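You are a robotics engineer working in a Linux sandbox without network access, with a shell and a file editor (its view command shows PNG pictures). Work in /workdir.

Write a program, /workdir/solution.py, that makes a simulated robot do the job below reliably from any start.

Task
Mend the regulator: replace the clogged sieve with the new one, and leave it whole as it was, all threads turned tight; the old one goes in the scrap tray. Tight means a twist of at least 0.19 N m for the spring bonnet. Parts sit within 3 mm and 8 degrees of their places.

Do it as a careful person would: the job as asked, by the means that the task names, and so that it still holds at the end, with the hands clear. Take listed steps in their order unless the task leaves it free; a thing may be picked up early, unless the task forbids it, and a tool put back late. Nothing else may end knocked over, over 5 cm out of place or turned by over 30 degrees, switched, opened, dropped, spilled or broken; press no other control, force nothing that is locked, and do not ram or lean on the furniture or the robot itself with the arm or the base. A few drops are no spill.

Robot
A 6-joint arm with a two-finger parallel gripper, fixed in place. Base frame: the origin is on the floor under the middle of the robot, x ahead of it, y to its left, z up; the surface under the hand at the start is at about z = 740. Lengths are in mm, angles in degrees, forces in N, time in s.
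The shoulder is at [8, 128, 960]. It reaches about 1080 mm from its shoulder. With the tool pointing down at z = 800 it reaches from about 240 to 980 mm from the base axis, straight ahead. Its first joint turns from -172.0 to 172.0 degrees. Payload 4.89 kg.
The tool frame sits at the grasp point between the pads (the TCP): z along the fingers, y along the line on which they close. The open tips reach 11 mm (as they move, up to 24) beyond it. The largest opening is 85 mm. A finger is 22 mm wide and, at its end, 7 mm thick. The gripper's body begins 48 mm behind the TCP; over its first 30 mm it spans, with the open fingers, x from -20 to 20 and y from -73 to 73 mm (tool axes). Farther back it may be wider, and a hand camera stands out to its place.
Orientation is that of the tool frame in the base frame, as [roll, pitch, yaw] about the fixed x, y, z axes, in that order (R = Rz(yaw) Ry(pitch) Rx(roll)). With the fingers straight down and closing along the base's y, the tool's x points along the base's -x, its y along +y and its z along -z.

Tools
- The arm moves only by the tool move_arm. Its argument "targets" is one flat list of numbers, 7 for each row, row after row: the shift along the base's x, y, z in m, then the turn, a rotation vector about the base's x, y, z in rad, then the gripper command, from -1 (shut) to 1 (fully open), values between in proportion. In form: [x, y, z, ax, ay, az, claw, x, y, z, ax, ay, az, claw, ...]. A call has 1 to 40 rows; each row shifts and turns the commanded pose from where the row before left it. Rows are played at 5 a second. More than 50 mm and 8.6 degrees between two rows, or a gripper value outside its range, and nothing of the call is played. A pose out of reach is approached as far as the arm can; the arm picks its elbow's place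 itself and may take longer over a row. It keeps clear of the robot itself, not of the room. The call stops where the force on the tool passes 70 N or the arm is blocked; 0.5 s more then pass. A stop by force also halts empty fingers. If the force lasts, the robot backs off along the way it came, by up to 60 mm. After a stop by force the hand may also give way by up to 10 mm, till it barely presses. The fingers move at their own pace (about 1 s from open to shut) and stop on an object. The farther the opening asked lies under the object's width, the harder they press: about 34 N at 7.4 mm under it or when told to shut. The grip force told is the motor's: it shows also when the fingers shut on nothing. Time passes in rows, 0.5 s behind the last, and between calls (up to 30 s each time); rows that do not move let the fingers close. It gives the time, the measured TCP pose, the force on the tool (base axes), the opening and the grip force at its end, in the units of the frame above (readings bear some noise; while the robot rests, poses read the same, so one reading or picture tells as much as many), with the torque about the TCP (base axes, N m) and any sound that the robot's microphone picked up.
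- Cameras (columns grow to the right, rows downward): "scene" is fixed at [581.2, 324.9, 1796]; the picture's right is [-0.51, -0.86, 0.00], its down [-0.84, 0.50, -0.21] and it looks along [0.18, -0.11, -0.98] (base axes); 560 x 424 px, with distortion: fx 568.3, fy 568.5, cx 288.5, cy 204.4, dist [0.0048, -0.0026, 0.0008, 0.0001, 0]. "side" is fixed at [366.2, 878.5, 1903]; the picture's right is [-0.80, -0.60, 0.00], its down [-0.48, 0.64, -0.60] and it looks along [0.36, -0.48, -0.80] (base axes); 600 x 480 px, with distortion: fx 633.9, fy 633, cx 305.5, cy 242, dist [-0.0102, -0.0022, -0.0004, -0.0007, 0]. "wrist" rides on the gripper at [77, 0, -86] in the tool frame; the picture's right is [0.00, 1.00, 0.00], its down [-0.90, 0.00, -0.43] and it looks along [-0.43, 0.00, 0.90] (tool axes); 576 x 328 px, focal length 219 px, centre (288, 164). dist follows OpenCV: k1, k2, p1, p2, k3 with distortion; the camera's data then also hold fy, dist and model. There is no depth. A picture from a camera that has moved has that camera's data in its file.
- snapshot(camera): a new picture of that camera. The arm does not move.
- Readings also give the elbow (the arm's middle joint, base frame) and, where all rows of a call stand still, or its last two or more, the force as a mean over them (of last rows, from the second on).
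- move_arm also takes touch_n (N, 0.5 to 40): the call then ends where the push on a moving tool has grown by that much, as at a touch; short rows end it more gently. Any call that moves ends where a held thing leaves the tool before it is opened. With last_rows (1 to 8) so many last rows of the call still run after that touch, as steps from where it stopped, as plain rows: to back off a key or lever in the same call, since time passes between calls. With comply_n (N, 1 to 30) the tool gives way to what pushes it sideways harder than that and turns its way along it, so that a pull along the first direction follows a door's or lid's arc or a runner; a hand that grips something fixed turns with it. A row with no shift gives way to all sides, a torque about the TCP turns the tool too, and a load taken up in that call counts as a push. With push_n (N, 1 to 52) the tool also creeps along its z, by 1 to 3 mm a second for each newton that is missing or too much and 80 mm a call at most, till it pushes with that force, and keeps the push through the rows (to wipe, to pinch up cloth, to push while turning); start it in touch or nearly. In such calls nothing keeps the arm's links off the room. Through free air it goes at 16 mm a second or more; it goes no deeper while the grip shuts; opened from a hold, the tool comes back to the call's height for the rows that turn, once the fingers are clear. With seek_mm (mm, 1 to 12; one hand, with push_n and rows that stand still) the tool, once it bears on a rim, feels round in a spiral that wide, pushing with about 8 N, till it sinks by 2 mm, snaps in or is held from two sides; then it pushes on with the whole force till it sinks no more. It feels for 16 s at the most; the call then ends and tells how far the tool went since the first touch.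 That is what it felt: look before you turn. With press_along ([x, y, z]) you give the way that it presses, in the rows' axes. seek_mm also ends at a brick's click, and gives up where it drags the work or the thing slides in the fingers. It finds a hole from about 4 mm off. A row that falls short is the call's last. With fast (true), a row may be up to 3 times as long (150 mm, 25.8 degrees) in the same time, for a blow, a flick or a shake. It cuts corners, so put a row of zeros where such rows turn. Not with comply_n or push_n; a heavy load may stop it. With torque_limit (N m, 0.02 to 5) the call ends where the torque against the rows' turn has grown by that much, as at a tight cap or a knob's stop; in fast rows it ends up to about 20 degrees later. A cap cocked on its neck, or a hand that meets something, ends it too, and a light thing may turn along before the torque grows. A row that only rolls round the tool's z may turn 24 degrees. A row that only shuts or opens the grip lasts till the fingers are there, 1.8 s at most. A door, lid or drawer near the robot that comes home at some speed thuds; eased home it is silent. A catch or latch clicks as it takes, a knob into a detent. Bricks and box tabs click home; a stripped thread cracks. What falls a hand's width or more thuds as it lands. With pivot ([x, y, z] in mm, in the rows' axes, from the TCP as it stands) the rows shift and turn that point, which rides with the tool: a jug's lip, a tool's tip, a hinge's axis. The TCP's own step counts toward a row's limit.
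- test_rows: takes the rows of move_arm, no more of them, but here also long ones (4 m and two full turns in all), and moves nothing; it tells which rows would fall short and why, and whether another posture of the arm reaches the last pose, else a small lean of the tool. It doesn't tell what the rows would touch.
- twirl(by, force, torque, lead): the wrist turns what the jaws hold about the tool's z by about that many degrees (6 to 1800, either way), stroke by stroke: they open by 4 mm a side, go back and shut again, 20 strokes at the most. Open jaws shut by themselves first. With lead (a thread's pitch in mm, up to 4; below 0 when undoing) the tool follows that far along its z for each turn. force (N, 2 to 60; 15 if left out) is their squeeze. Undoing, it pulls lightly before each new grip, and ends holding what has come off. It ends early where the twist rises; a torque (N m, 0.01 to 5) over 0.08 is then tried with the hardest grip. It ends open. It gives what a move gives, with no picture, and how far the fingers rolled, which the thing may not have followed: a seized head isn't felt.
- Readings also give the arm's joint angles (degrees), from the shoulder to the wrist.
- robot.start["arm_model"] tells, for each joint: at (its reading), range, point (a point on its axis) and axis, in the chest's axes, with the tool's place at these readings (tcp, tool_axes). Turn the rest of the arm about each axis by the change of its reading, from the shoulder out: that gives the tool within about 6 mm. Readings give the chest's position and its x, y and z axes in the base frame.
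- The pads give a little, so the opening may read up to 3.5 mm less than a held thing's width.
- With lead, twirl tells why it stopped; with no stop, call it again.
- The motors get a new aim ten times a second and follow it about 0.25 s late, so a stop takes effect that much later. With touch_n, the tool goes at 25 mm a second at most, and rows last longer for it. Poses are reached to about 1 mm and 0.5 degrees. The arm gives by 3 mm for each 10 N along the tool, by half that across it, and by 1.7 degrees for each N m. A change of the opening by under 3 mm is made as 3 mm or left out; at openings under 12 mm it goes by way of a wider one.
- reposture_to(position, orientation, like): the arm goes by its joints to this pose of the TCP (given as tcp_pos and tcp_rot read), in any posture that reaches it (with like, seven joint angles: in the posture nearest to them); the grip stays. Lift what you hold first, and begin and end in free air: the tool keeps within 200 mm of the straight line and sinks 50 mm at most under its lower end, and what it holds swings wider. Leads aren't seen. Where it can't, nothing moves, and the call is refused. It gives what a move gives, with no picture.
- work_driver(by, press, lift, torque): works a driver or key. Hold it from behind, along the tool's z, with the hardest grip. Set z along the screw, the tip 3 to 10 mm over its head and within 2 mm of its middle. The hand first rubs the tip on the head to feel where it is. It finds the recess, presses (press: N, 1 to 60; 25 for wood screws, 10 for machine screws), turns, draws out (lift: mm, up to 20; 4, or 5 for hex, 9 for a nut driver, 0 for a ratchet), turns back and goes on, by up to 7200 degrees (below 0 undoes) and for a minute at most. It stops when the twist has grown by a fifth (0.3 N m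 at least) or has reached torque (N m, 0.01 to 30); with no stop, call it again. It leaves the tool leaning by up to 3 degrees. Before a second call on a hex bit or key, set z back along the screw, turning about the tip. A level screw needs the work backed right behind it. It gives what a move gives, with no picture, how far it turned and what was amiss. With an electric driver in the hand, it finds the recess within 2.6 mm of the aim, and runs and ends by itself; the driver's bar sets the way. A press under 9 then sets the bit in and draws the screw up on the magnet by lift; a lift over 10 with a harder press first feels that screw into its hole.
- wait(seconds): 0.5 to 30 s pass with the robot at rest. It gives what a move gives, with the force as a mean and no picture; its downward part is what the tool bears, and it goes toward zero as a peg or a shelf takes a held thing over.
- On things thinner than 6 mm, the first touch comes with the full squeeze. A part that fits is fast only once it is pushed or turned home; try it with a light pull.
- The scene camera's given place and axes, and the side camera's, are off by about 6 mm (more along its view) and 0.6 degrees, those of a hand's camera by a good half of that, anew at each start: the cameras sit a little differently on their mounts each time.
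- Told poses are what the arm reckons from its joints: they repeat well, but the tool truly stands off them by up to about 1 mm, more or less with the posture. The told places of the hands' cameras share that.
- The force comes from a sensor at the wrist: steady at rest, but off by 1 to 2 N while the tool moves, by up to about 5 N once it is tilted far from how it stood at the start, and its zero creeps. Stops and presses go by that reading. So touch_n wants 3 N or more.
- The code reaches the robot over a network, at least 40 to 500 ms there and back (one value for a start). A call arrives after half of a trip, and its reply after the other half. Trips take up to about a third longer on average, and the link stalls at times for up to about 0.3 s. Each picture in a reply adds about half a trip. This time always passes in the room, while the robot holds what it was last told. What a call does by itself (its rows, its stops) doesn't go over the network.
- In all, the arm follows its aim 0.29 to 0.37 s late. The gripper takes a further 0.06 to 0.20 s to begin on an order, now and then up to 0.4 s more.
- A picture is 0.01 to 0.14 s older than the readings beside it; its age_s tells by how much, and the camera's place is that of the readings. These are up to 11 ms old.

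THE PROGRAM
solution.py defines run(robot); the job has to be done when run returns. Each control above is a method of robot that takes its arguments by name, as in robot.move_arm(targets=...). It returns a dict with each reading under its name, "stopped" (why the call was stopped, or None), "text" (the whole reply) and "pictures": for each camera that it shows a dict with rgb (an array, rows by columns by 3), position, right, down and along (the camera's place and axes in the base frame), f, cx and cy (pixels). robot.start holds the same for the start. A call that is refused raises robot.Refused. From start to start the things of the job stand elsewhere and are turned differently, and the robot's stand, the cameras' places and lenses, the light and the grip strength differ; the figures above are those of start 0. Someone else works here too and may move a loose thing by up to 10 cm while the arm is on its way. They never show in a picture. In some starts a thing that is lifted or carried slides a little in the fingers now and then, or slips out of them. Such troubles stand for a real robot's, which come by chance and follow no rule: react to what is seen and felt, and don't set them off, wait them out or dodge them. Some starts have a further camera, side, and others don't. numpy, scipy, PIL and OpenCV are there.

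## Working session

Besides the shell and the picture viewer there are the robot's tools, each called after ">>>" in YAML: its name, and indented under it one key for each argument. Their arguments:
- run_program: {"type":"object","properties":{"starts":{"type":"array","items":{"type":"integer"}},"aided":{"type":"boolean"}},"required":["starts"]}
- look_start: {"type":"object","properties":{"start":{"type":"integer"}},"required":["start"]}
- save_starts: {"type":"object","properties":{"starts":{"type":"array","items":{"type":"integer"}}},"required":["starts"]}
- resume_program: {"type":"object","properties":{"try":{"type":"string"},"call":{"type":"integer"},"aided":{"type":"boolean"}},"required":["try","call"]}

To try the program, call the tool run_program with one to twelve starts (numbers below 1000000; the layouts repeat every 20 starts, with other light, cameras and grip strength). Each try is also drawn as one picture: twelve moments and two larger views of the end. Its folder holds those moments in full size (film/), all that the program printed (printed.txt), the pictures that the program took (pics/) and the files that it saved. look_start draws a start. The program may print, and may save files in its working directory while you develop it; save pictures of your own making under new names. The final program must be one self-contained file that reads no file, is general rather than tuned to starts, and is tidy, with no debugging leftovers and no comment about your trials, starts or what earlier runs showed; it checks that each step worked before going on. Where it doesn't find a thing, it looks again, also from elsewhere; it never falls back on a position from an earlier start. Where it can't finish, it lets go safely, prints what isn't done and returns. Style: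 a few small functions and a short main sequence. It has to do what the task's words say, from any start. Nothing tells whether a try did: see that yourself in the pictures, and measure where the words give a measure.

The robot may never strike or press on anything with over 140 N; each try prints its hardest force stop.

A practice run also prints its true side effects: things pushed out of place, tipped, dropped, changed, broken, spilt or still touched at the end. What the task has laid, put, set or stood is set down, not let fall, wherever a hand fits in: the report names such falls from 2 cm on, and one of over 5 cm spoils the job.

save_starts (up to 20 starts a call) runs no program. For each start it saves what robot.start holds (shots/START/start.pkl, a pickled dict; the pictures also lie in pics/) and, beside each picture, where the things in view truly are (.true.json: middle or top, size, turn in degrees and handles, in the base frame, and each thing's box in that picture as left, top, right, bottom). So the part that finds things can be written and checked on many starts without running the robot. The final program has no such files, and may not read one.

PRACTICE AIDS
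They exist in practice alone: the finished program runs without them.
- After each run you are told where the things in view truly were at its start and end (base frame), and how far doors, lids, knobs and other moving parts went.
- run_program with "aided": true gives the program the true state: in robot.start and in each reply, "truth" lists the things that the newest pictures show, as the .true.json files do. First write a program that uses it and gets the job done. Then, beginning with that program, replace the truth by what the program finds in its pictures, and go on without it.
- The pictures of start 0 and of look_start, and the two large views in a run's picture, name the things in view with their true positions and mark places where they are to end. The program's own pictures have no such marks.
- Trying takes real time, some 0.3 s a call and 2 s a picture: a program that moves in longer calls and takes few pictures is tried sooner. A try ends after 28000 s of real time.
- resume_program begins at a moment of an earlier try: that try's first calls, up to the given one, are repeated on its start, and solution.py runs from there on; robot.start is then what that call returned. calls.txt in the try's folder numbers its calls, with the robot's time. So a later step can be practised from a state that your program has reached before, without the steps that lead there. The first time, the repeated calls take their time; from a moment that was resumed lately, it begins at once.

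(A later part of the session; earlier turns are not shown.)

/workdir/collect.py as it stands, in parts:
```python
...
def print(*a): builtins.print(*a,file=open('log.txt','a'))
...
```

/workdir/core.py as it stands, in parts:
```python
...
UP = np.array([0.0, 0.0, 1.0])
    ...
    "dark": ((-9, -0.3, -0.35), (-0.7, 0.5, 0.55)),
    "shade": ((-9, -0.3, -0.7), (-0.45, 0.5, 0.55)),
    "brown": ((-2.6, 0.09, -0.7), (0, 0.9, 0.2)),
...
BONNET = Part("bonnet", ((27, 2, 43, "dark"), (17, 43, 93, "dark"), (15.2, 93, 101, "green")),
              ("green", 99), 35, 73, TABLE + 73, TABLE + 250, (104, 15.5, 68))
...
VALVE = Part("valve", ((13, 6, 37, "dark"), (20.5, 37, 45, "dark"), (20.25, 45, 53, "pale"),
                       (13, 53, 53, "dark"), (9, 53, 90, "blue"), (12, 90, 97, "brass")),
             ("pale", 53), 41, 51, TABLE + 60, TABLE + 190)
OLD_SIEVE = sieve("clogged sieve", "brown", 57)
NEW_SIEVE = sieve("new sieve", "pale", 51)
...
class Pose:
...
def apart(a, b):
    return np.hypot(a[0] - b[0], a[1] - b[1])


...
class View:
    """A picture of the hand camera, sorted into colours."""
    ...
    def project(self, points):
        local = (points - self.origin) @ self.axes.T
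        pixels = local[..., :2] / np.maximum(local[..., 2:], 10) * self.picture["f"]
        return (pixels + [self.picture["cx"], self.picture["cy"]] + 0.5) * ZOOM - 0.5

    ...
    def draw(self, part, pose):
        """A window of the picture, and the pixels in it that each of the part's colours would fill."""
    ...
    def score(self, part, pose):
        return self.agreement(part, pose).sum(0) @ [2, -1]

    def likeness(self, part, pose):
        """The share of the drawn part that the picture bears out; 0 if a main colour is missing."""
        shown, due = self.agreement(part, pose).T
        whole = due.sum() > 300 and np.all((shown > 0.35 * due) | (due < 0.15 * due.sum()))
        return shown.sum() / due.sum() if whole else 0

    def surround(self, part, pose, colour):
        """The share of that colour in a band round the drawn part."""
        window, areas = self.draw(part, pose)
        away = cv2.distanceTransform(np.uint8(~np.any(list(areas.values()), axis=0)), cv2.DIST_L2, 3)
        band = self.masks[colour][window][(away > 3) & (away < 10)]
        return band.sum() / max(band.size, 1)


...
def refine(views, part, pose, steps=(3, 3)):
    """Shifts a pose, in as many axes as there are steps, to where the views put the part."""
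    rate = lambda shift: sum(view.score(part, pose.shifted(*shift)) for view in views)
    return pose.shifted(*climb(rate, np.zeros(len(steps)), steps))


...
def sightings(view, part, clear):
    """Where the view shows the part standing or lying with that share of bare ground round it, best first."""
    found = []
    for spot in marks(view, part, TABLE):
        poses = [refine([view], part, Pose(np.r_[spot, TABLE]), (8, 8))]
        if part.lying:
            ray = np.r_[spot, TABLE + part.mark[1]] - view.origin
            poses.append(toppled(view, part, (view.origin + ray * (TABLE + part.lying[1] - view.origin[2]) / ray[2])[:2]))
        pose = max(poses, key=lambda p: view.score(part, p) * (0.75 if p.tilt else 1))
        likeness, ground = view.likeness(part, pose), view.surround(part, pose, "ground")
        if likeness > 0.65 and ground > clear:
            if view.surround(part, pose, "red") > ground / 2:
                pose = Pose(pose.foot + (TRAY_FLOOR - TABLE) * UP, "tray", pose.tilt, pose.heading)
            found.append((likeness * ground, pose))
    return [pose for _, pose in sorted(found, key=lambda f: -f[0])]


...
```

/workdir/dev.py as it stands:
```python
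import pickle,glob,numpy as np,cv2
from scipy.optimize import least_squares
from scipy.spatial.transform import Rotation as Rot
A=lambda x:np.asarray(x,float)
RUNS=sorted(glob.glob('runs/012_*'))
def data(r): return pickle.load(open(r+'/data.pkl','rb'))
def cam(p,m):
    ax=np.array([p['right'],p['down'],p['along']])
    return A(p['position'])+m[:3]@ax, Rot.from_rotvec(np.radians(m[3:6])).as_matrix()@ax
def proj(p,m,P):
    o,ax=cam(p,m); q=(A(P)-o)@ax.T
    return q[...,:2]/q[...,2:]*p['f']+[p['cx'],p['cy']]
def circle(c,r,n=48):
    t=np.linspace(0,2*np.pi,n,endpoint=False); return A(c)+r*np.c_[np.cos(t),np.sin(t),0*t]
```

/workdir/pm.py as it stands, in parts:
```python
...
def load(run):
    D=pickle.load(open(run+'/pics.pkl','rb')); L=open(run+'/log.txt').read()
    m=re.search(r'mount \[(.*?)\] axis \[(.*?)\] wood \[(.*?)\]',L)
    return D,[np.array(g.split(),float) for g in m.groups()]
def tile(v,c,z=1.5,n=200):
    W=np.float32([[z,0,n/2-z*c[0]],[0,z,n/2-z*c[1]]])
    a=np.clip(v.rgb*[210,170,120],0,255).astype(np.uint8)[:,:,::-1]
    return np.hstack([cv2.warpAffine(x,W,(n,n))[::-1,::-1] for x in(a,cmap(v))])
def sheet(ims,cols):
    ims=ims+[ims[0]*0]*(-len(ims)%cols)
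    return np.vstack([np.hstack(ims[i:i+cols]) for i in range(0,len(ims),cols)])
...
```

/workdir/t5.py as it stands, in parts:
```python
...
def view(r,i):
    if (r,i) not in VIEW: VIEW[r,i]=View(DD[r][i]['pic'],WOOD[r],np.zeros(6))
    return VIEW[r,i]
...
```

View /workdir/v/a.png

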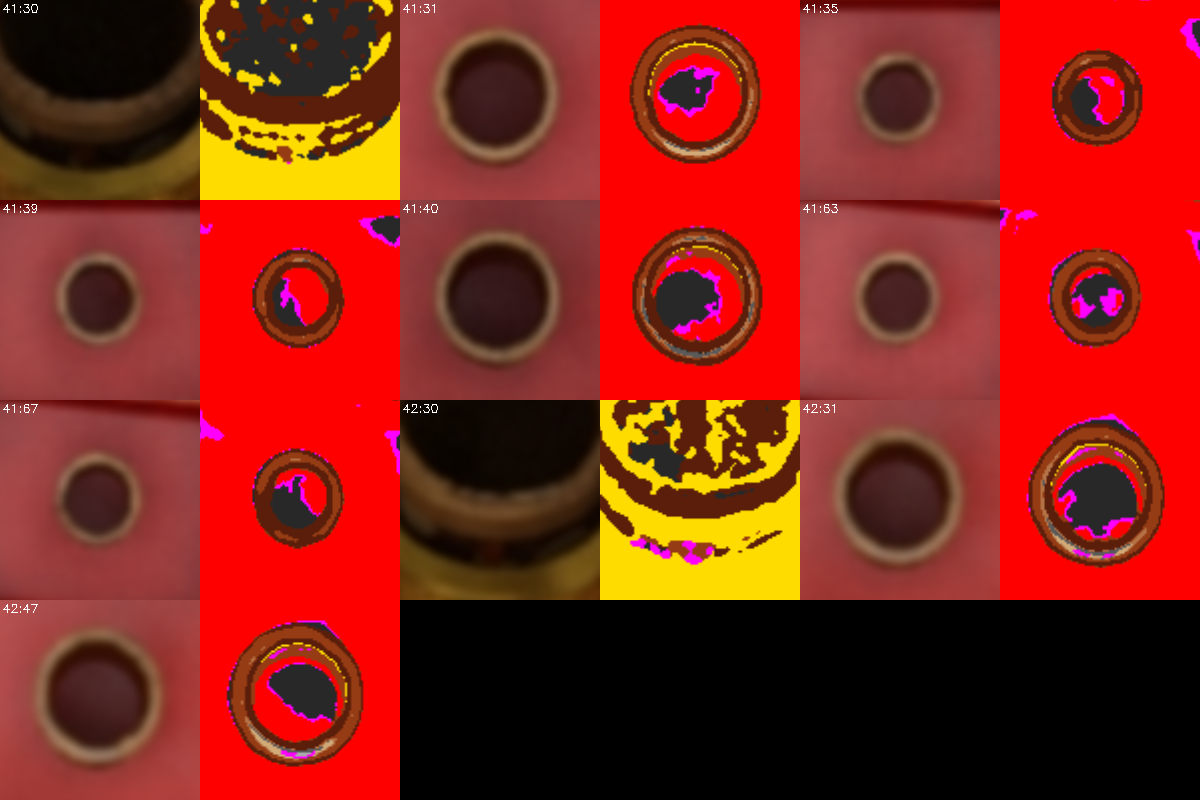

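```bash
cd /workdir && python3 - <<'EOF'
import pickle
from dev import *
from collections import Counter
for r in RUNS:
    D=data(r); print(r,len(D),Counter(d['tag'] for d in D if d['tag'].split()[0] in('near','above','grasp')))
D=data(RUNS[0]); print([d['tag'] for d in D]); print(D[12]['truth'][0]); print(D[12].keys())
EOF
cat collect.py | head -120
```

```text
runs/012_start20 45 Counter({'above valve cartridge': 3, 'grasp valve cartridge': 3, 'grasp spring bonnet': 2, 'above clogged sieve': 1, 'grasp clogged sieve': 1, 'above spring bonnet': 1, 'near spring bonnet': 1, 'near valve cartridge': 1, 'near slip ring': 1, 'near valve spring': 1, 'near spring plate': 1, 'near clogged sieve': 1})
runs/012_start21 44 Counter({'grasp spring bonnet': 4, 'above spring bonnet': 3, 'above valve cartridge': 2, 'grasp valve cartridge': 2, 'above clogged sieve': 1, 'grasp clogged sieve': 1, 'near spring bonnet': 1, 'near valve cartridge': 1, 'near slip ring': 1, 'near valve spring': 1, 'near spring plate': 1, 'near clogged sieve': 1})
runs/012_start22 47 Counter({'grasp spring bonnet': 2, 'above valve cartridge': 2, 'grasp valve cartridge': 2, 'above clogged sieve': 1, 'grasp clogged sieve': 1, 'above new sieve': 1, 'grasp new sieve': 1, 'above spring bonnet': 1, 'near spring bonnet': 1, 'near valve cartridge': 1, 'near slip ring': 1, 'near valve spring': 1, 'near spring plate': 1, 'near clogged sieve': 1, 'near new sieve': 1})
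runs/012_start23 50 Counter({'grasp spring bonnet': 3, 'above valve cartridge': 2, 'grasp valve cartridge': 2, 'above spring bonnet': 2, 'above clogged sieve': 1, 'grasp clogged sieve': 1, 'above new sieve': 1, 'grasp new sieve': 1, 'near spring bonnet': 1, 'near valve cartridge': 1, 'near slip ring': 1, 'near valve spring': 1, 'near spring plate': 1, 'near clogged sieve': 1, 'near new sieve': 1})
runs/012_start25 46 Counter({'grasp spring bonnet': 2, 'above valve cartridge': 2, 'grasp valve cartridge': 2, 'above clogged sieve': 1, 'grasp clogged sieve': 1, 'above new sieve': 1, 'grasp new sieve': 1, 'above spring bonnet': 1, 'near spring bonnet': 1, 'near valve cartridge': 1, 'near slip ring': 1, 'near valve spring': 1, 'near spring plate': 1, 'near clogged sieve': 1})
runs/012_start26 47 Counter({'grasp spring bonnet': 2, 'above valve cartridge': 2, 'grasp valve cartridge': 2, 'above clogged sieve': 1, 'grasp clogged sieve': 1, 'above new sieve': 1, 'grasp new sieve': 1, 'above spring bonnet': 1, 'near spring bonnet': 1, 'near valve cartridge': 1, 'near slip ring': 1, 'near valve spring': 1, 'near spring plate': 1, 'near clogged sieve': 1, 'near new sieve': 1})
runs/012_start28 47 Counter({'grasp spring bonnet': 2, 'above valve cartridge': 2, 'grasp valve cartridge': 2, 'above clogged sieve': 1, 'grasp clogged sieve': 1, 'above new sieve': 1, 'grasp new sieve': 1, 'above spring bonnet': 1, 'near spring bonnet': 1, 'near valve cartridge': 1, 'near slip ring': 1, 'near valve spring': 1, 'near spring plate': 1, 'near clogged sieve': 1, 'near new sieve': 1})
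runs/012_start31 50 Counter({'grasp spring bonnet': 3, 'above valve cartridge': 2, 'grasp valve cartridge': 2, 'above spring bonnet': 2, 'above clogged sieve': 1, 'grasp clogged sieve': 1, 'above new sieve': 1, 'grasp new sieve': 1, 'near spring bonnet': 1, 'near valve cartridge': 1, 'near slip ring': 1, 'near valve spring': 1, 'near spring plate': 1, 'near clogged sieve': 1, 'near new sieve': 1})
runs/012_start34 49 Counter({'grasp spring bonnet': 4, 'above spring bonnet': 3, 'above valve cartridge': 2, 'grasp valve cartridge': 2, 'above clogged sieve': 1, 'grasp clogged sieve': 1, 'above new sieve': 1, 'grasp new sieve': 1, 'near spring bonnet': 1, 'near valve cartridge': 1, 'near slip ring': 1, 'near valve spring': 1, 'near spring plate': 1, 'near clogged sieve': 1, 'near new sieve': 1})
runs/012_start37 47 Counter({'grasp spring bonnet': 2, 'above valve cartridge': 2, 'grasp valve cartridge': 2, 'above clogged sieve': 1, 'grasp clogged sieve': 1, 'above new sieve': 1, 'grasp new sieve': 1, 'above spring bonnet': 1, 'near spring bonnet': 1, 'near valve cartridge': 1, 'near slip ring': 1, 'near valve spring': 1, 'near spring plate': 1, 'near clogged sieve': 1, 'near new sieve': 1})
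['start', 'cal', 'cal', 'cal', 'cal', 'cal', 'cal', 'cal', 'cal', 'cal', 'grasp spring bonnet', 'lifted spring bonnet', 'above valve cartridge', 'grasp valve cartridge', 'held valve cartridge', 'lifted valve cartridge', 'above valve cartridge', 'grasp valve cartridge', 'held valve cartridge', 'above valve cartridge', 'grasp valve cartridge', 'held valve cartridge', 'lifted valve cartridge', 'above clogged sieve', 'grasp clogged sieve', 'held clogged sieve', 'lifted clogged sieve', 'empty body', 'above spring bonnet', 'grasp spring bonnet', 'held spring bonnet', 'lifted spring bonnet', 'survey', 'survey', 'survey', 'survey', 'survey', 'survey', 'end', 'near spring bonnet', 'near valve cartridge', 'near slip ring', 'near valve spring', 'near spring plate', 'near clogged sieve']
{'name': 'new sieve', 'centre': [849.0, 489.0, 762.0], 'size': [35.0, 35.0, 45.0], 'yaw': -90.0, 'tilt': 0, 'foot_top_z': [740.0, 785.0]}
dict_keys(['tag', 'cam', 'pic', 'truth', 'known', 'tcp', 'rot', 'w'])
import numpy as np
from scipy.spatial.transform import Rotation as Rot
import builtins
def print(*a): builtins.print(*a,file=open('log.txt','a'))
def A(x): return np.asarray(x,float)
def down(yaw=0,tilt=0):
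    return Rot.from_euler('z',yaw,degrees=True)*Rot.from_euler('y',-tilt,degrees=True)*Rot.from_euler('xyz',[180,0,180],degrees=True)
TURNS=14
class Lost(Exception): pass
class Arm:
    def __init__(s,robot):
        s.r=robot; s.take(robot.start,True); s.w=85; s.K={}; s.held=None; s.rel=None
        for t in robot.start['truth']: s.K[t['name']]=t
    def take(s,res,sync):
        s.last=res; s.at=A(res['tcp_pos'])
        if sync: s.p=s.at.copy(); s.R=Rot.from_euler('xyz',res['tcp_rot'],degrees=True)
    def go(s,p=None,R=None,w=None,step=30,hold=0,**kw):
        p=s.p if p is None else A(p); R=s.R if R is None else R
        if w is not None: s.w=w
        g=s.w/42.5-1
        d=p-s.p; v=(R*s.R.inv()).as_rotvec()
        n=int(min(40-hold,max(1,np.ceil(np.linalg.norm(d)/step),np.ceil(np.degrees(np.linalg.norm(v))/8))))
        rows=[list(d/n/1000)+list(v/n)+[g]]*n+[[0]*6+[g]]*hold
        res=s.r.move_arm(targets=[float(v) for r in rows for v in r],**kw)
        s.p,s.R=p,R
        s.take(res,bool(res['stopped']) or np.linalg.norm(A(res['tcp_pos'])-p)>3)
        if res['stopped'] and 'by as much' not in res['stopped']: print('   STOP',res['stopped'][:60],res['tcp_pos'],res['time_s'],res['gripper_width'],res['grip_force'],[k for k in res if 'soun' in k or 'hear' in k])
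        if s.held:
            s.see()
            t=s.K[s.held]; rel=A(t['centre'])-s.at
            if s.rel is None: s.rel=rel
            if np.linalg.norm(rel-s.rel)>2.6 or t['tilt']>2: print('   SLID',s.held,(rel-s.rel).round(1),'tilt',t['tilt'],'t',res['time_s'],'move',d.round(),res['gripper_width'],res['grip_force']); s.rel=rel
            if res['grip_force']<3: raise Lost
        return res
    def roll(s,deg,dz=0,**kw):
        n=int(np.ceil(abs(deg)/22)); g=s.w/42.5-1
        res=s.r.move_arm(targets=[0,0,dz/n/1000,0,0,float(np.radians(deg/n)),g]*n,**kw)
        s.p=s.p+[0,0,dz]; s.R=Rot.from_euler('z',deg,degrees=True)*s.R
        s.take(res,bool(res['stopped'])); return res
    def see(s,cam='wrist'):
        for t in s.r.snapshot(camera=cam)['truth']:
            o=s.K.get(t['name']); riders=('slip ring','valve spring','spring plate') if s.held=='valve cartridge' else ()
            if o and 'centre' in t and t['name']!=s.held and t['name'] not in riders and np.linalg.norm(A(t['centre'])-o['centre'])>3:
                print('   MOVED',t['name'],o['centre'],t['centre'],t['tilt'],'t',s.last['time_s'],'tcp',s.at)
            s.K[t['name']]=t
def pick(a,n,w,gz,safe):
    x,y,_=a.K[n]['centre']
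    a.go([a.p[0],a.p[1],max(safe,a.p[2])]); a.go([x,y,safe],down(0),w=w+24); a.see()
    x,y,_=a.K[n]['centre']; a.go([x,y,safe]); a.see()
    x,y,_=a.K[n]['centre']; z=a.K[n]['foot_top_z'][0]+gz
    a.go([x,y,z],step=20); a.see()
    if np.linalg.norm(A(a.K[n]['centre'][:2])-[x,y])>3: return pick(a,n,w,gz,safe)
    a.go(w=w-9,hold=2); a.held=n; a.rel=None; a.go()
    print('picked',n,a.last['time_s'])
    a.go([x,y,z+40],step=8); a.go([x,y,safe],step=20)
def put(a,n,w,xy,z,safe,over=20):
    a.go([*xy,safe],down(0),step=25)
    a.go([*xy,z+over],step=20)
    a.go([*xy,z-4],touch_n=4,step=2)
    print('put',n,round(a.at[2]-z,1),a.last['contact_force'],a.K[n]['centre'],a.last['time_s'])
    a.held=None
def release(a,w,safe):
    a.go(w=w+20,hold=1); a.go([a.p[0],a.p[1],safe],step=20); a.see()
import pickle
D=[]
def rec(a,tag,cam='wrist'):
    s=a.r.snapshot(camera=cam)
    for t in s['truth']: a.K[t['name']]=t
    D.append(dict(tag=tag,cam=cam,pic=s['pictures'][cam],truth=s['truth'],known=dict(a.K),tcp=a.last['tcp_pos'],rot=a.last['tcp_rot'],w=a.last['gripper_width']))
def take(a,n,w,gz,safe):
    for i in range(3):
        x,y,_=a.K[n]['centre']
        a.go([a.p[0],a.p[1],max(safe,a.p[2])]); a.go([x+30,y,safe],down(0),w=85); rec(a,'above '+n)
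        x,y,_=a.K[n]['centre']; z=a.K[n]['foot_top_z'][0]+gz
        a.go([x,y,safe],w=w+24); a.go([x,y,z],step=20); rec(a,'grasp '+n)
        if np.linalg.norm(A(a.K[n]['centre'][:2])-[x,y])>3: continue
        a.go(w=w-9,hold=2); rec(a,'held '+n)
        a.go([x,y,safe],step=15)
        if a.last['grip_force']>3: rec(a,'lifted '+n); return True
        print('SLIPPED',n,z,a.at); a.go(w=w+24); a.r.wait(seconds=2); a.see()
        if a.K[n]['tilt']>5: return False
def drop(a,rng,xy,z):
    a.go([*xy,a.p[2]]); a.go([*xy,z],down(rng.uniform(-60,60),rng.uniform(-25,25))); a.go(w=85,hold=2); a.go([*xy,1000],down(0)); a.r.wait(seconds=3)
def job(a):
    rng=np.random.default_rng(int(abs(a.at[0]*10)+a.r.start['pictures']['scene']['position'][0]*10))
    x,y,_=a.K['spring bonnet']['centre']; reg=A([x,y]); s=A(a.K['new sieve']['centre'][:2])
    rec(a,'start','scene')
    for dx,dy,z,yaw in ((0,0,1040,0),(0,0,940,0),(0,0,940,100),(0,0,940,10),(0,0,940,-80),(0,0,1040,-80),(77,0,960,0),(60,70,960,0),(60,-70,960,0)):
        a.go([x+dx,y+dy,z],down(yaw),hold=1); rec(a,'cal')
    a.go([x,y,1000],down(0),w=59); a.go([x,y,886]); rec(a,'grasp spring bonnet'); a.roll(-125)
    for k in range(4):
        a.go(w=25,hold=1); a.roll(290,290/180)
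        if k<3: a.go(w=50); a.roll(-290)
    a.go([x,y,990],step=10); a.roll(-165); rec(a,'lifted spring bonnet')
    if a.last['grip_force']<3: print('BONNET SLIPPED'); return
    put(a,'spring bonnet',35,reg+[-200,-260],740+73,990); release(a,35,960)
    a.go([x,y,960]); a.see()
    if take(a,'valve cartridge',41,51,940):
        a.go([x-140,y-80,940]); a.go([x-140,y-80,785],touch_n=4,step=5); release(a,41,930)
        if take(a,'valve cartridge',41,51,900): drop(a,rng,reg+[-150,-80],rng.uniform(850,920))
    a.go([x,y,960]); a.see()
    if take(a,'clogged sieve',35,57,930):
        a.go([x+30,y,930]); rec(a,'empty body'); drop(a,rng,reg+[-20,-165],rng.uniform(850,900))
    if np.linalg.norm(s)<950 and take(a,'new sieve',35,48,900): drop(a,rng,reg+[-140,200],rng.uniform(840,880))
    if take(a,'spring bonnet',35,73,930): drop(a,rng,reg+[-200,-260],rng.uniform(850,890))
    for dx,dy in ((0,-250),(0,0),(0,250),(-160,250),(-160,0),(-160,-250)):
        a.go([x+dx,y+dy,980],down(0)); rec(a,'survey')
    rec(a,'end','scene')
    for n in ('spring bonnet','valve cartridge','slip ring','valve spring','spring plate','clogged sieve','new sieve'):
        c=A(a.K[n]['centre']); print(n,a.K[n])
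        if c[2]>700 and 300<np.linalg.norm(c[:2]+[40,0])<970 and c[0]<x+90:
            a.go([c[0]+40,c[1],930],down(0)); rec(a,'near '+n)
def run(robot):
    a=Arm(robot)
    try: job(a)
    finally: pickle.dump(D,open('data.pkl','wb'))
```

```bash
cd /workdir && cat > ev.py <<'EOF'
# evaluation of sightings over saved pictures. usage: ev.py [glob of later runs]
import core
from core import *
import pickle,time,sys,glob,re
from dev import data,RUNS
from collections import Counter,defaultdict
from multiprocessing import Pool
from pm import load
MM=pickle.load(open('mounts2.pkl','rb'))
P={'spring bonnet':BONNET,'valve cartridge':VALVE,'clogged sieve':OLD_SIEVE,'new sieve':NEW_SIEVE}
def frames(r):
    if r in RUNS:
        D=data(r); wood=np.median(D[1]['pic']['rgb'][:130,100:-100].reshape(-1,3),0)
        for i,d in enumerate(D):
            if d['tag'].split()[0] in('above','near','survey') or i in(1,8): yield i,View(d['pic'],wood,MM[r][:6]),d['truth'],d['known'],MM[r][6:8]
    else:
        D,(m,axis,wood)=load(r); K={}
        for i,d in enumerate(D):
            K.update({t['name']:t for t in d['truth']})
            if d['pic']['position'][2]>1040 and (i>9 or i<2): yield i,View(d['pic'],wood,m),d['truth'],dict(K),axis
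def one(r):
    out=[]
    for i,v,truth,known,axis in frames(r):
        for name,part in P.items():
            T=[q for q in truth if q['name']==name]; ref=T[0] if T else known.get(name); hit=False
            ang=lambda c: round(np.degrees(np.arctan2(np.linalg.norm((c-v.origin)[:2]),v.origin[2]-c[2])))
            for k,s in enumerate(sightings(v,part,.45)):
                if apart(s.foot,axis)<30: continue
                c=s.foot+s.axis*{'bonnet':52,'valve':30}.get(part.name,22.5)
                info=dict(r=r[5:],i=i,n=part.name,k=k,c=c.round(),t=s.tilt,L=round(v.likeness(part,s),2),G=round(v.surround(part,s,'ground'),2),ang=ang(c),pl=s.place)
                if ref: info['e']=round(apart(c,ref['centre']),1); info['rt']=ref['tilt']
                if ref and np.linalg.norm(c-ref['centre'])<12 and abs(s.tilt-min(ref['tilt'],180-ref['tilt']) if part.reversible else s.tilt-ref['tilt'])<15: hit=True; out.append(('hit',info))
                elif ref and np.linalg.norm(c-ref['centre'])<30: hit=True; out.append(('pose',info))
                else: out.append(('false',info))
            if T and not hit and T[0]['centre'][2]<796 and not(name=='valve cartridge' and T[0]['tilt']>5):
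                c=np.array(T[0]['centre']); px=v.project(c)/2
                if 25<px[0]<550 and 20<px[1]<195: out.append(('miss',dict(r=r[5:],i=i,n=part.name,c=c,rt=T[0]['tilt'],ang=ang(c),t=0)))
    return out
if __name__=='__main__':
    runs=[] if '-n' in sys.argv else list(RUNS)
    for g in sys.argv[1:]: runs+=sorted(glob.glob(g))
    with Pool() as p: R=sum(p.map(one,runs),[])
    pickle.dump(R,open('ev.pkl','wb'))
    for top in (True,False):
        C=Counter((i['n'],k,'lying' if (i['t'] if k=='false' else 10<i['rt']<170) else 'up') for k,i in R if (i['ang']<15)==top)
        print('TOP' if top else 'OBLIQUE',' | '.join(f'{a} {c} {b} {n}' for (a,b,c),n in sorted(C.items(),key=lambda x:(x[0][0],x[0][2]))))
    for k,i in R:
        if i['ang']<15 and k!='hit': print(k,*i.values())
    for n in P.values():
        for t in (0,1):
            H=[i for k,i in R if k=='hit' and i['n']==n.name and i['ang']<15 and bool(i['t'])==t]
            if H: print(n.name,t,len(H),'L',np.percentile([h['L'] for h in H],[0,10,50]),'G',np.percentile([h['G'] for h in H],[0,10,50]),'e',np.percentile([h['e'] for h in H],[50,90,100]))
EOF
nproc; python3 - <<'EOF'
s=open('/workdir/core.py').read()
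s=s.replace('''"shade": ((-9, -0.3, -0.7), (-0.45, 0.5, 0.55)),''','''"shade": ((-9, -9, -9), (-0.45, 9, 9)),''')
s=s.replace('''pose = max(poses, key=lambda p: view.score(part, p) * (0.75 if p.tilt else 1))''','''pose = max(poses, key=lambda p: view.likeness(part, p) * view.surround(part, p, "ground"))''')
open('/workdir/core.py','w').write(s)
EOF
time python3 ev.py 'runs/014*'
```

```text
2
TOP bonnet lying miss 2 | bonnet lying hit 15 | bonnet up hit 26 | clogged sieve lying hit 16 | clogged sieve lying pose 1 | clogged sieve lying miss 1 | clogged sieve up false 42 | clogged sieve up hit 24 | new sieve lying false 63 | new sieve lying hit 10 | new sieve up false 2 | new sieve up hit 16 | valve up hit 40 | valve up miss 1
OBLIQUE bonnet lying miss 7 | bonnet lying pose 1 | bonnet lying hit 5 | bonnet up miss 8 | bonnet up hit 37 | clogged sieve lying false 57 | clogged sieve lying hit 97 | clogged sieve lying pose 12 | clogged sieve lying miss 6 | clogged sieve up false 26 | clogged sieve up pose 21 | clogged sieve up hit 3 | clogged sieve up miss 1 | new sieve lying false 392 | new sieve lying hit 36 | new sieve lying pose 4 | new sieve up hit 107 | new sieve up pose 15 | new sieve up false 28 | valve up hit 35 | valve up miss 9 | valve up false 2
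false 012_start20 1 new sieve 1 [746. 364. 758.] 90 0.87 0.53 13 bench 162.2 0
false 012_start20 1 new sieve 2 [746. 216. 758.] 90 0.85 0.53 13 bench 291.4 0
false 012_start20 8 new sieve 1 [748. 368. 758.] 90 0.85 0.53 3 bench 157.3 0
false 012_start20 8 new sieve 3 [811. 367. 758.] 90 0.68 0.53 10 bench 127.3 0
miss 012_start20 32 bonnet [717.  29. 784.] 123 4 0
false 012_start20 32 clogged sieve 2 [714. -14. 766.] 0.0 0.71 0.53 11 tray 183.7 90
miss 012_start20 39 bonnet [717.  29. 784.] 123 9 0
false 012_start20 39 clogged sieve 1 [712. -13. 766.] 0.0 0.78 0.48 12 tray 181.6 90
false 012_start21 1 new sieve 1 [697. 365. 758.] 90 0.85 0.54 13 bench 360.9 0
false 012_start21 8 new sieve 1 [699. 518. 758.] 90 0.85 0.53 3 bench 209.6 0
false 012_start21 31 clogged sieve 0 [664. 208. 766.] 0.0 0.75 0.94 5 tray 93.8 90
false 012_start21 31 clogged sieve 1 [664. 208. 766.] 0.0 0.75 0.94 5 tray 93.8 90
false 012_start21 33 new sieve 1 [697. 520. 758.] 90 0.78 0.53 14 bench 207.9 0
false 012_start21 41 new sieve 2 [620. 354. 762.] 0.0 0.7 0.62 8 bench 388.1 0
false 012_start22 1 new sieve 2 [648. 316. 758.] 90 0.86 0.54 13 bench 251.0 0
false 012_start22 1 new sieve 3 [647. 465. 758.] 90 0.87 0.52 13 bench 103.3 0
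false 012_start22 8 new sieve 1 [650. 469. 758.] 90 0.87 0.53 2 bench 99.4 0
false 012_start22 33 clogged sieve 0 [615. 159. 766.] 0.0 0.75 0.96 5 tray 135.6 90
false 012_start23 1 new sieve 1 [648. 216. 758.] 90 0.88 0.52 14 bench 249.0 0
false 012_start23 1 new sieve 2 [648. 363. 758.] 90 0.86 0.53 13 bench 133.5 0
false 012_start23 8 new sieve 0 [650. 368. 758.] 90 0.84 0.54 3 bench 132.7 0
false 012_start23 8 new sieve 1 [714. 366. 758.] 90 0.66 0.47 10 bench 190.4 0
false 012_start23 36 clogged sieve 1 [616.  59. 766.] 0.0 0.77 0.95 4 tray 164.8 90
false 012_start23 36 clogged sieve 2 [616.  59. 766.] 0.0 0.77 0.95 4 tray 164.8 90
false 012_start23 48 new sieve 0 [714. 209. 758.] 90 0.83 0.5 14 bench 418.0 90
false 012_start25 1 new sieve 1 [694. 315. 758.] 90 0.86 0.53 13 bench 309.2 0
false 012_start25 1 new sieve 2 [697. 463. 758.] 90 0.86 0.52 13 bench 161.9 0
false 012_start25 8 new sieve 1 [699. 467. 758.] 90 0.86 0.54 3 bench 157.2 0
false 012_start25 33 clogged sieve 0 [664. 158. 766.] 0.0 0.77 0.95 4 tray 82.9 90
false 012_start26 1 new sieve 0 [647. 217. 758.] 90 0.88 0.53 13 bench 167.0 0
false 012_start26 1 new sieve 1 [647. 364. 758.] 90 0.88 0.53 13 bench 201.8 0
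false 012_start26 8 new sieve 0 [649. 368. 758.] 90 0.83 0.54 4 bench 205.8 0
false 012_start26 8 new sieve 1 [710. 367. 758.] 90 0.68 0.51 9 bench 257.8 0
false 012_start26 33 clogged sieve 0 [614.  58. 766.] 0.0 0.77 0.94 4 tray 179.6 90
false 012_start26 33 clogged sieve 1 [614.  58. 766.] 0.0 0.77 0.94 4 tray 179.6 90
pose 012_start26 41 clogged sieve 1 [514. 216. 758.] 90 0.7 0.59 8 bench 17.8 90
miss 012_start26 45 clogged sieve [505. 201. 758.] 90 8 0
false 012_start28 1 new sieve 0 [747. 265. 758.] 90 0.88 0.53 13 bench 465.2 0
false 012_start28 1 new sieve 1 [747. 412. 758.] 90 0.86 0.53 13 bench 332.9 0
false 012_start28 8 new sieve 0 [749. 418. 758.] 90 0.84 0.54 4 bench 329.2 0
false 012_start28 33 clogged sieve 0 [714. 108. 766.] 0.0 0.76 0.95 4 tray 180.1 90
false 012_start31 1 new sieve 1 [646. 315. 758.] 90 0.87 0.53 13 bench 152.6 0
false 012_start31 1 new sieve 2 [647. 463. 758.] 90 0.85 0.51 14 bench 147.5 0
false 012_start31 8 new sieve 0 [648. 467. 758.] 90 0.83 0.52 4 bench 150.1 0
false 012_start31 36 clogged sieve 1 [614. 158. 762.] 0.0 0.75 0.95 5 bench 120.7 90
false 012_start31 36 clogged sieve 2 [614. 158. 762.] 0.0 0.75 0.95 5 bench 120.7 90
miss 012_start31 48 valve [534. 310. 770.] 0 10 0
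false 012_start34 1 new sieve 1 [646. 316. 758.] 90 0.89 0.55 13 bench 235.3 0
false 012_start34 1 new sieve 2 [647. 464. 758.] 90 0.89 0.52 13 bench 96.9 0
false 012_start34 8 new sieve 1 [649. 469. 758.] 90 0.88 0.54 3 bench 91.9 0
false 012_start37 1 new sieve 1 [697. 265. 758.] 90 0.88 0.53 13 bench 277.1 0
false 012_start37 1 new sieve 2 [694. 412. 758.] 90 0.85 0.52 13 bench 140.8 0
false 012_start37 8 new sieve 1 [699. 417. 758.] 90 0.82 0.54 4 bench 133.7 0
false 012_start37 33 clogged sieve 1 [664. 108. 766.] 0.0 0.75 0.95 5 tray 214.8 90
false 014_start41 0 new sieve 1 [696. 360. 758.] 90 0.91 0.56 12 bench 366.4 0
false 014_start41 1 new sieve 1 [697. 364. 758.] 90 0.89 0.55 9 bench 362.0 0
false 014_start41 10 new sieve 1 [697. 366. 758.] 90 0.89 0.56 12 bench 360.4 0
false 014_start41 10 new sieve 2 [696. 515. 758.] 90 0.88 0.54 12 bench 212.7 0
false 014_start41 13 new sieve 2 [698. 362. 758.] 90 0.84 0.55 1 bench 364.2 0
false 014_start41 13 new sieve 3 [761. 363. 758.] 90 0.68 0.54 11 bench 362.0 0
false 014_start41 16 new sieve 2 [698. 362. 758.] 90 0.86 0.55 1 bench 364.3 0
false 014_start41 16 new sieve 5 [761. 363. 758.] 90 0.69 0.54 11 bench 362.0 0
false 014_start41 28 new sieve 2 [695. 366. 758.] 90 0.88 0.54 11 bench 360.6 0
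false 014_start41 28 new sieve 3 [697. 516. 758.] 90 0.88 0.53 12 bench 212.2 0
false 014_start41 29 clogged sieve 0 [664. 112. 762.] 0.0 0.74 0.93 6 bench 334.0 0
false 014_start41 29 clogged sieve 1 [664. 208. 762.] 0.0 0.73 0.93 7 bench 241.1 0
false 014_start41 34 clogged sieve 1 [663. 114. 762.] 0.0 0.76 0.94 8 bench 60.1 0
false 014_start41 34 clogged sieve 2 [662. 208. 762.] 0.0 0.75 0.94 8 bench 61.8 0
false 014_start41 34 clogged sieve 3 [662. 208. 762.] 0.0 0.75 0.94 8 bench 61.8 0
false 014_start41 35 clogged sieve 1 [665. 208. 762.] 0.0 0.73 0.92 7 bench 60.6 0
false 014_start41 37 new sieve 2 [696. 360. 758.] 90 0.87 0.55 12 bench 366.2 0
false 014_start41 39 clogged sieve 1 [664. 209. 762.] 0.0 0.75 0.94 5 bench 61.1 0
false 014_start41 54 new sieve 0 [698. 362. 758.] 90 0.86 0.55 1 bench 84.1 0
false 014_start41 54 new sieve 1 [760. 363. 758.] 90 0.68 0.53 11 bench 82.5 0
false 014_start41 57 new sieve 0 [699. 361. 758.] 90 0.84 0.55 2 bench 84.7 0
false 014_start41 57 new sieve 1 [761. 363. 758.] 90 0.71 0.53 10 bench 83.2 0
false 014_start41 62 clogged sieve 1 [662. 209. 762.] 0.0 0.74 0.95 10 bench 62.1 0
false 014_start41 63 clogged sieve 1 [665. 113. 762.] 0.0 0.75 0.93 5 bench 59.0 0
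false 014_start41 63 clogged sieve 2 [665. 113. 762.] 0.0 0.75 0.93 5 bench 59.0 0
false 014_start41 63 clogged sieve 3 [665. 208. 766.] 0.0 0.71 0.94 8 tray 60.4 0
false 014_start41 63 clogged sieve 4 [665. 208. 766.] 0.0 0.71 0.94 8 tray 60.4 0
false 014_start41 65 new sieve 1 [696. 360. 758.] 90 0.88 0.55 13 bench 86.4 0
false 014_start41 67 clogged sieve 1 [665. 209. 766.] 0.0 0.73 0.93 6 tray 61.0 0
false 014_start41 67 clogged sieve 2 [665. 209. 766.] 0.0 0.73 0.93 6 tray 61.0 0
false 014_start41 67 clogged sieve 3 [664. 113. 762.] 0.0 0.73 0.93 7 bench 59.3 0
false 014_start41 70 clogged sieve 1 [666. 112. 766.] 0.0 0.74 0.93 5 tray 59.3 0
false 014_start41 70 clogged sieve 2 [665. 208. 766.] 0.0 0 0.94 8 tray 59.9 0
false 014_start41 73 clogged sieve 1 [665. 113. 766.] 0.0 0.73 0.94 6 tray 59.0 0
false 014_start41 76 new sieve 0 [ 324. -223.  762.] 0.0 0.74 0.53 9 bench 777.4 0
false 014_start41 77 clogged sieve 1 [665. 113. 766.] 0.0 0.73 0.93 6 tray 59.2 0
false 014_start41 77 clogged sieve 2 [665. 208. 762.] 0.0 0.73 0.9 7 bench 60.2 0
false 014_start41 79 clogged sieve 1 [732. 161. 766.] 0.0 0.76 0.82 6 tray 31.0 0
false 014_start41 81 clogged sieve 1 [666. 112. 766.] 0.0 0.77 0.94 4 tray 59.8 0
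false 014_start41 81 clogged sieve 2 [732. 111. 766.] 0.0 0 0.94 8 tray 58.0 0
false 014_start41 83 clogged sieve 1 [665. 113. 762.] 0.0 0.74 0.94 7 bench 58.9 0
false 014_start41 83 clogged sieve 2 [666. 209. 766.] 0.0 0.73 0.94 6 tray 60.7 0
false 014_start42 0 new sieve 2 [646. 313. 758.] 90 0.91 0.56 5 bench 254.6 0
false 014_start42 1 new sieve 2 [647. 316. 758.] 90 0.82 0.56 10 bench 251.3 0
false 014_start42 1 new sieve 3 [647. 466. 758.] 90 0.84 0.54 10 bench 102.3 0
false 014_start42 1 new sieve 4 [714. 319. 758.] 90 0.68 0.52 12 bench 260.4 0
false 014_start42 10 new sieve 1 [647. 466. 758.] 90 0.9 0.53 11 bench 101.8 0
false 014_start42 10 new sieve 2 [648. 317. 758.] 90 0.87 0.54 12 bench 250.7 0
false 014_start42 11 new sieve 1 [646. 471. 758.] 90 0.85 0.53 14 bench 97.1 0
false 014_start42 13 new sieve 1 [648. 312. 758.] 90 0.87 0.55 1 bench 255.6 0
false 014_start42 16 new sieve 1 [648. 312. 758.] 90 0.87 0.55 1 bench 255.4 0
false 014_start42 28 new sieve 1 [648. 316. 758.] 90 0.88 0.54 12 bench 251.1 0
false 014_start42 28 new sieve 2 [646. 466. 758.] 90 0.88 0.53 11 bench 101.9 0
false 014_start42 29 clogged sieve 0 [615. 160. 762.] 0.0 0.75 0.91 6 bench 239.5 0
false 014_start42 29 clogged sieve 1 [616.  63. 762.] 0.0 0.73 0.91 7 bench 333.3 0
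false 014_start42 42 new sieve 0 [648. 312. 758.] 90 0.87 0.54 1 bench 84.4 0
false 014_start42 45 new sieve 1 [648. 312. 758.] 90 0.86 0.54 1 bench 84.4 0
false 014_start42 47 clogged sieve 1 [680. 104. 766.] 0.0 0.74 0.72 12 tray 31.4 0
bonnet 0 26 L [0.89 0.93 0.96] G [0.83 0.88 0.93] e [1.15 1.65 2.1 ]
bonnet 1 15 L [0.79 0.95 0.98] G [0.47  0.586 0.76 ] e [1.9  4.82 6.7 ]
valve 0 40 L [0.7   0.73  0.785] G [0.82  0.885 0.965] e [1.2  1.51 2.  ]
clogged sieve 0 24 L [0.94  0.95  0.975] G [0.83 0.88 0.95] e [1.35 2.27 2.7 ]
clogged sieve 1 16 L [0.72  0.745 0.805] G [0.85  0.86  0.965] e [0.85 2.3  9.1 ]
new sieve 0 16 L [0.92 0.98 0.99] G [0.9  0.91 0.97] e [0.9 1.3 1.3]
new sieve 1 10 L [0.98  0.98  0.985] G [0.82  0.901 0.97 ] e [1.75 2.61 2.7 ]
real	2m54.746s
user	5m2.745s
sys	0m0.599s
```

```bash
cd /workdir && cat > t11.py <<'EOF'
from ev import *
R=pickle.load(open('ev.pkl','rb'))
by=defaultdict(list)
for k,i in R:
    if i['ang']<15 and i['t']==0 and 'sieve' in i['n'] and k in('hit','false'): by['runs/'+i['r']].append((k,i))
S=defaultdict(list); ims=[]
from pm import tile,sheet
for r,L in by.items():
    for idx,v,truth,known,axis in frames(r):
        for k,i in L:
            if i['i']!=idx: continue
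            part=OLD_SIEVE if 'clog' in i['n'] else NEW_SIEVE
            p=refine([v],part,Pose(i['c']-22.5*UP),(1,1)); w,a=v.draw(part,p)
            red=np.log((v.rgb[w][a['shade']][:,0]+.04)/1.04)
            S[i['n'],k,i['pl']].append(np.percentile(red,[20,50,80]))
        T=[t for t in truth if t['name']=='valve cartridge' and t['centre'][2]<780 and t['tilt']<3]
        if T and apart(T[0]['centre'],v.origin)<60 and len(ims)<9 and idx%2: ims.append(tile(v,v.project(np.array(T[0]['centre'])+[0,0,20]),1.6))
for k,x in S.items(): print(k,len(x),np.percentile(x,[0,50,100],axis=0).T.round(2).tolist())
cv2.imwrite('v/a.png',sheet(ims,3))
EOF
python3 t11.py
```

```text
('clogged sieve', 'false', 'tray') 25 [[-0.85, -0.56, -0.26], [-0.56, -0.32, -0.07], [-0.43, -0.23, 0.03]]
('new sieve', 'false', 'bench') 2 [[-1.91, -1.51, -1.1], [-1.31, -1.18, -1.04], [-0.98, -0.78, -0.59]]
('new sieve', 'hit', 'bench') 16 [[-1.84, -1.4, -1.01], [-1.68, -1.18, -0.93], [-1.16, -0.85, -0.66]]
('clogged sieve', 'false', 'bench') 17 [[-0.81, -0.67, -0.46], [-0.52, -0.43, -0.27], [-0.42, -0.31, -0.16]]
('clogged sieve', 'hit', 'tray') 24 [[-1.45, -1.24, -1.02], [-1.33, -1.12, -0.98], [-1.27, -1.07, -0.91]]
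```

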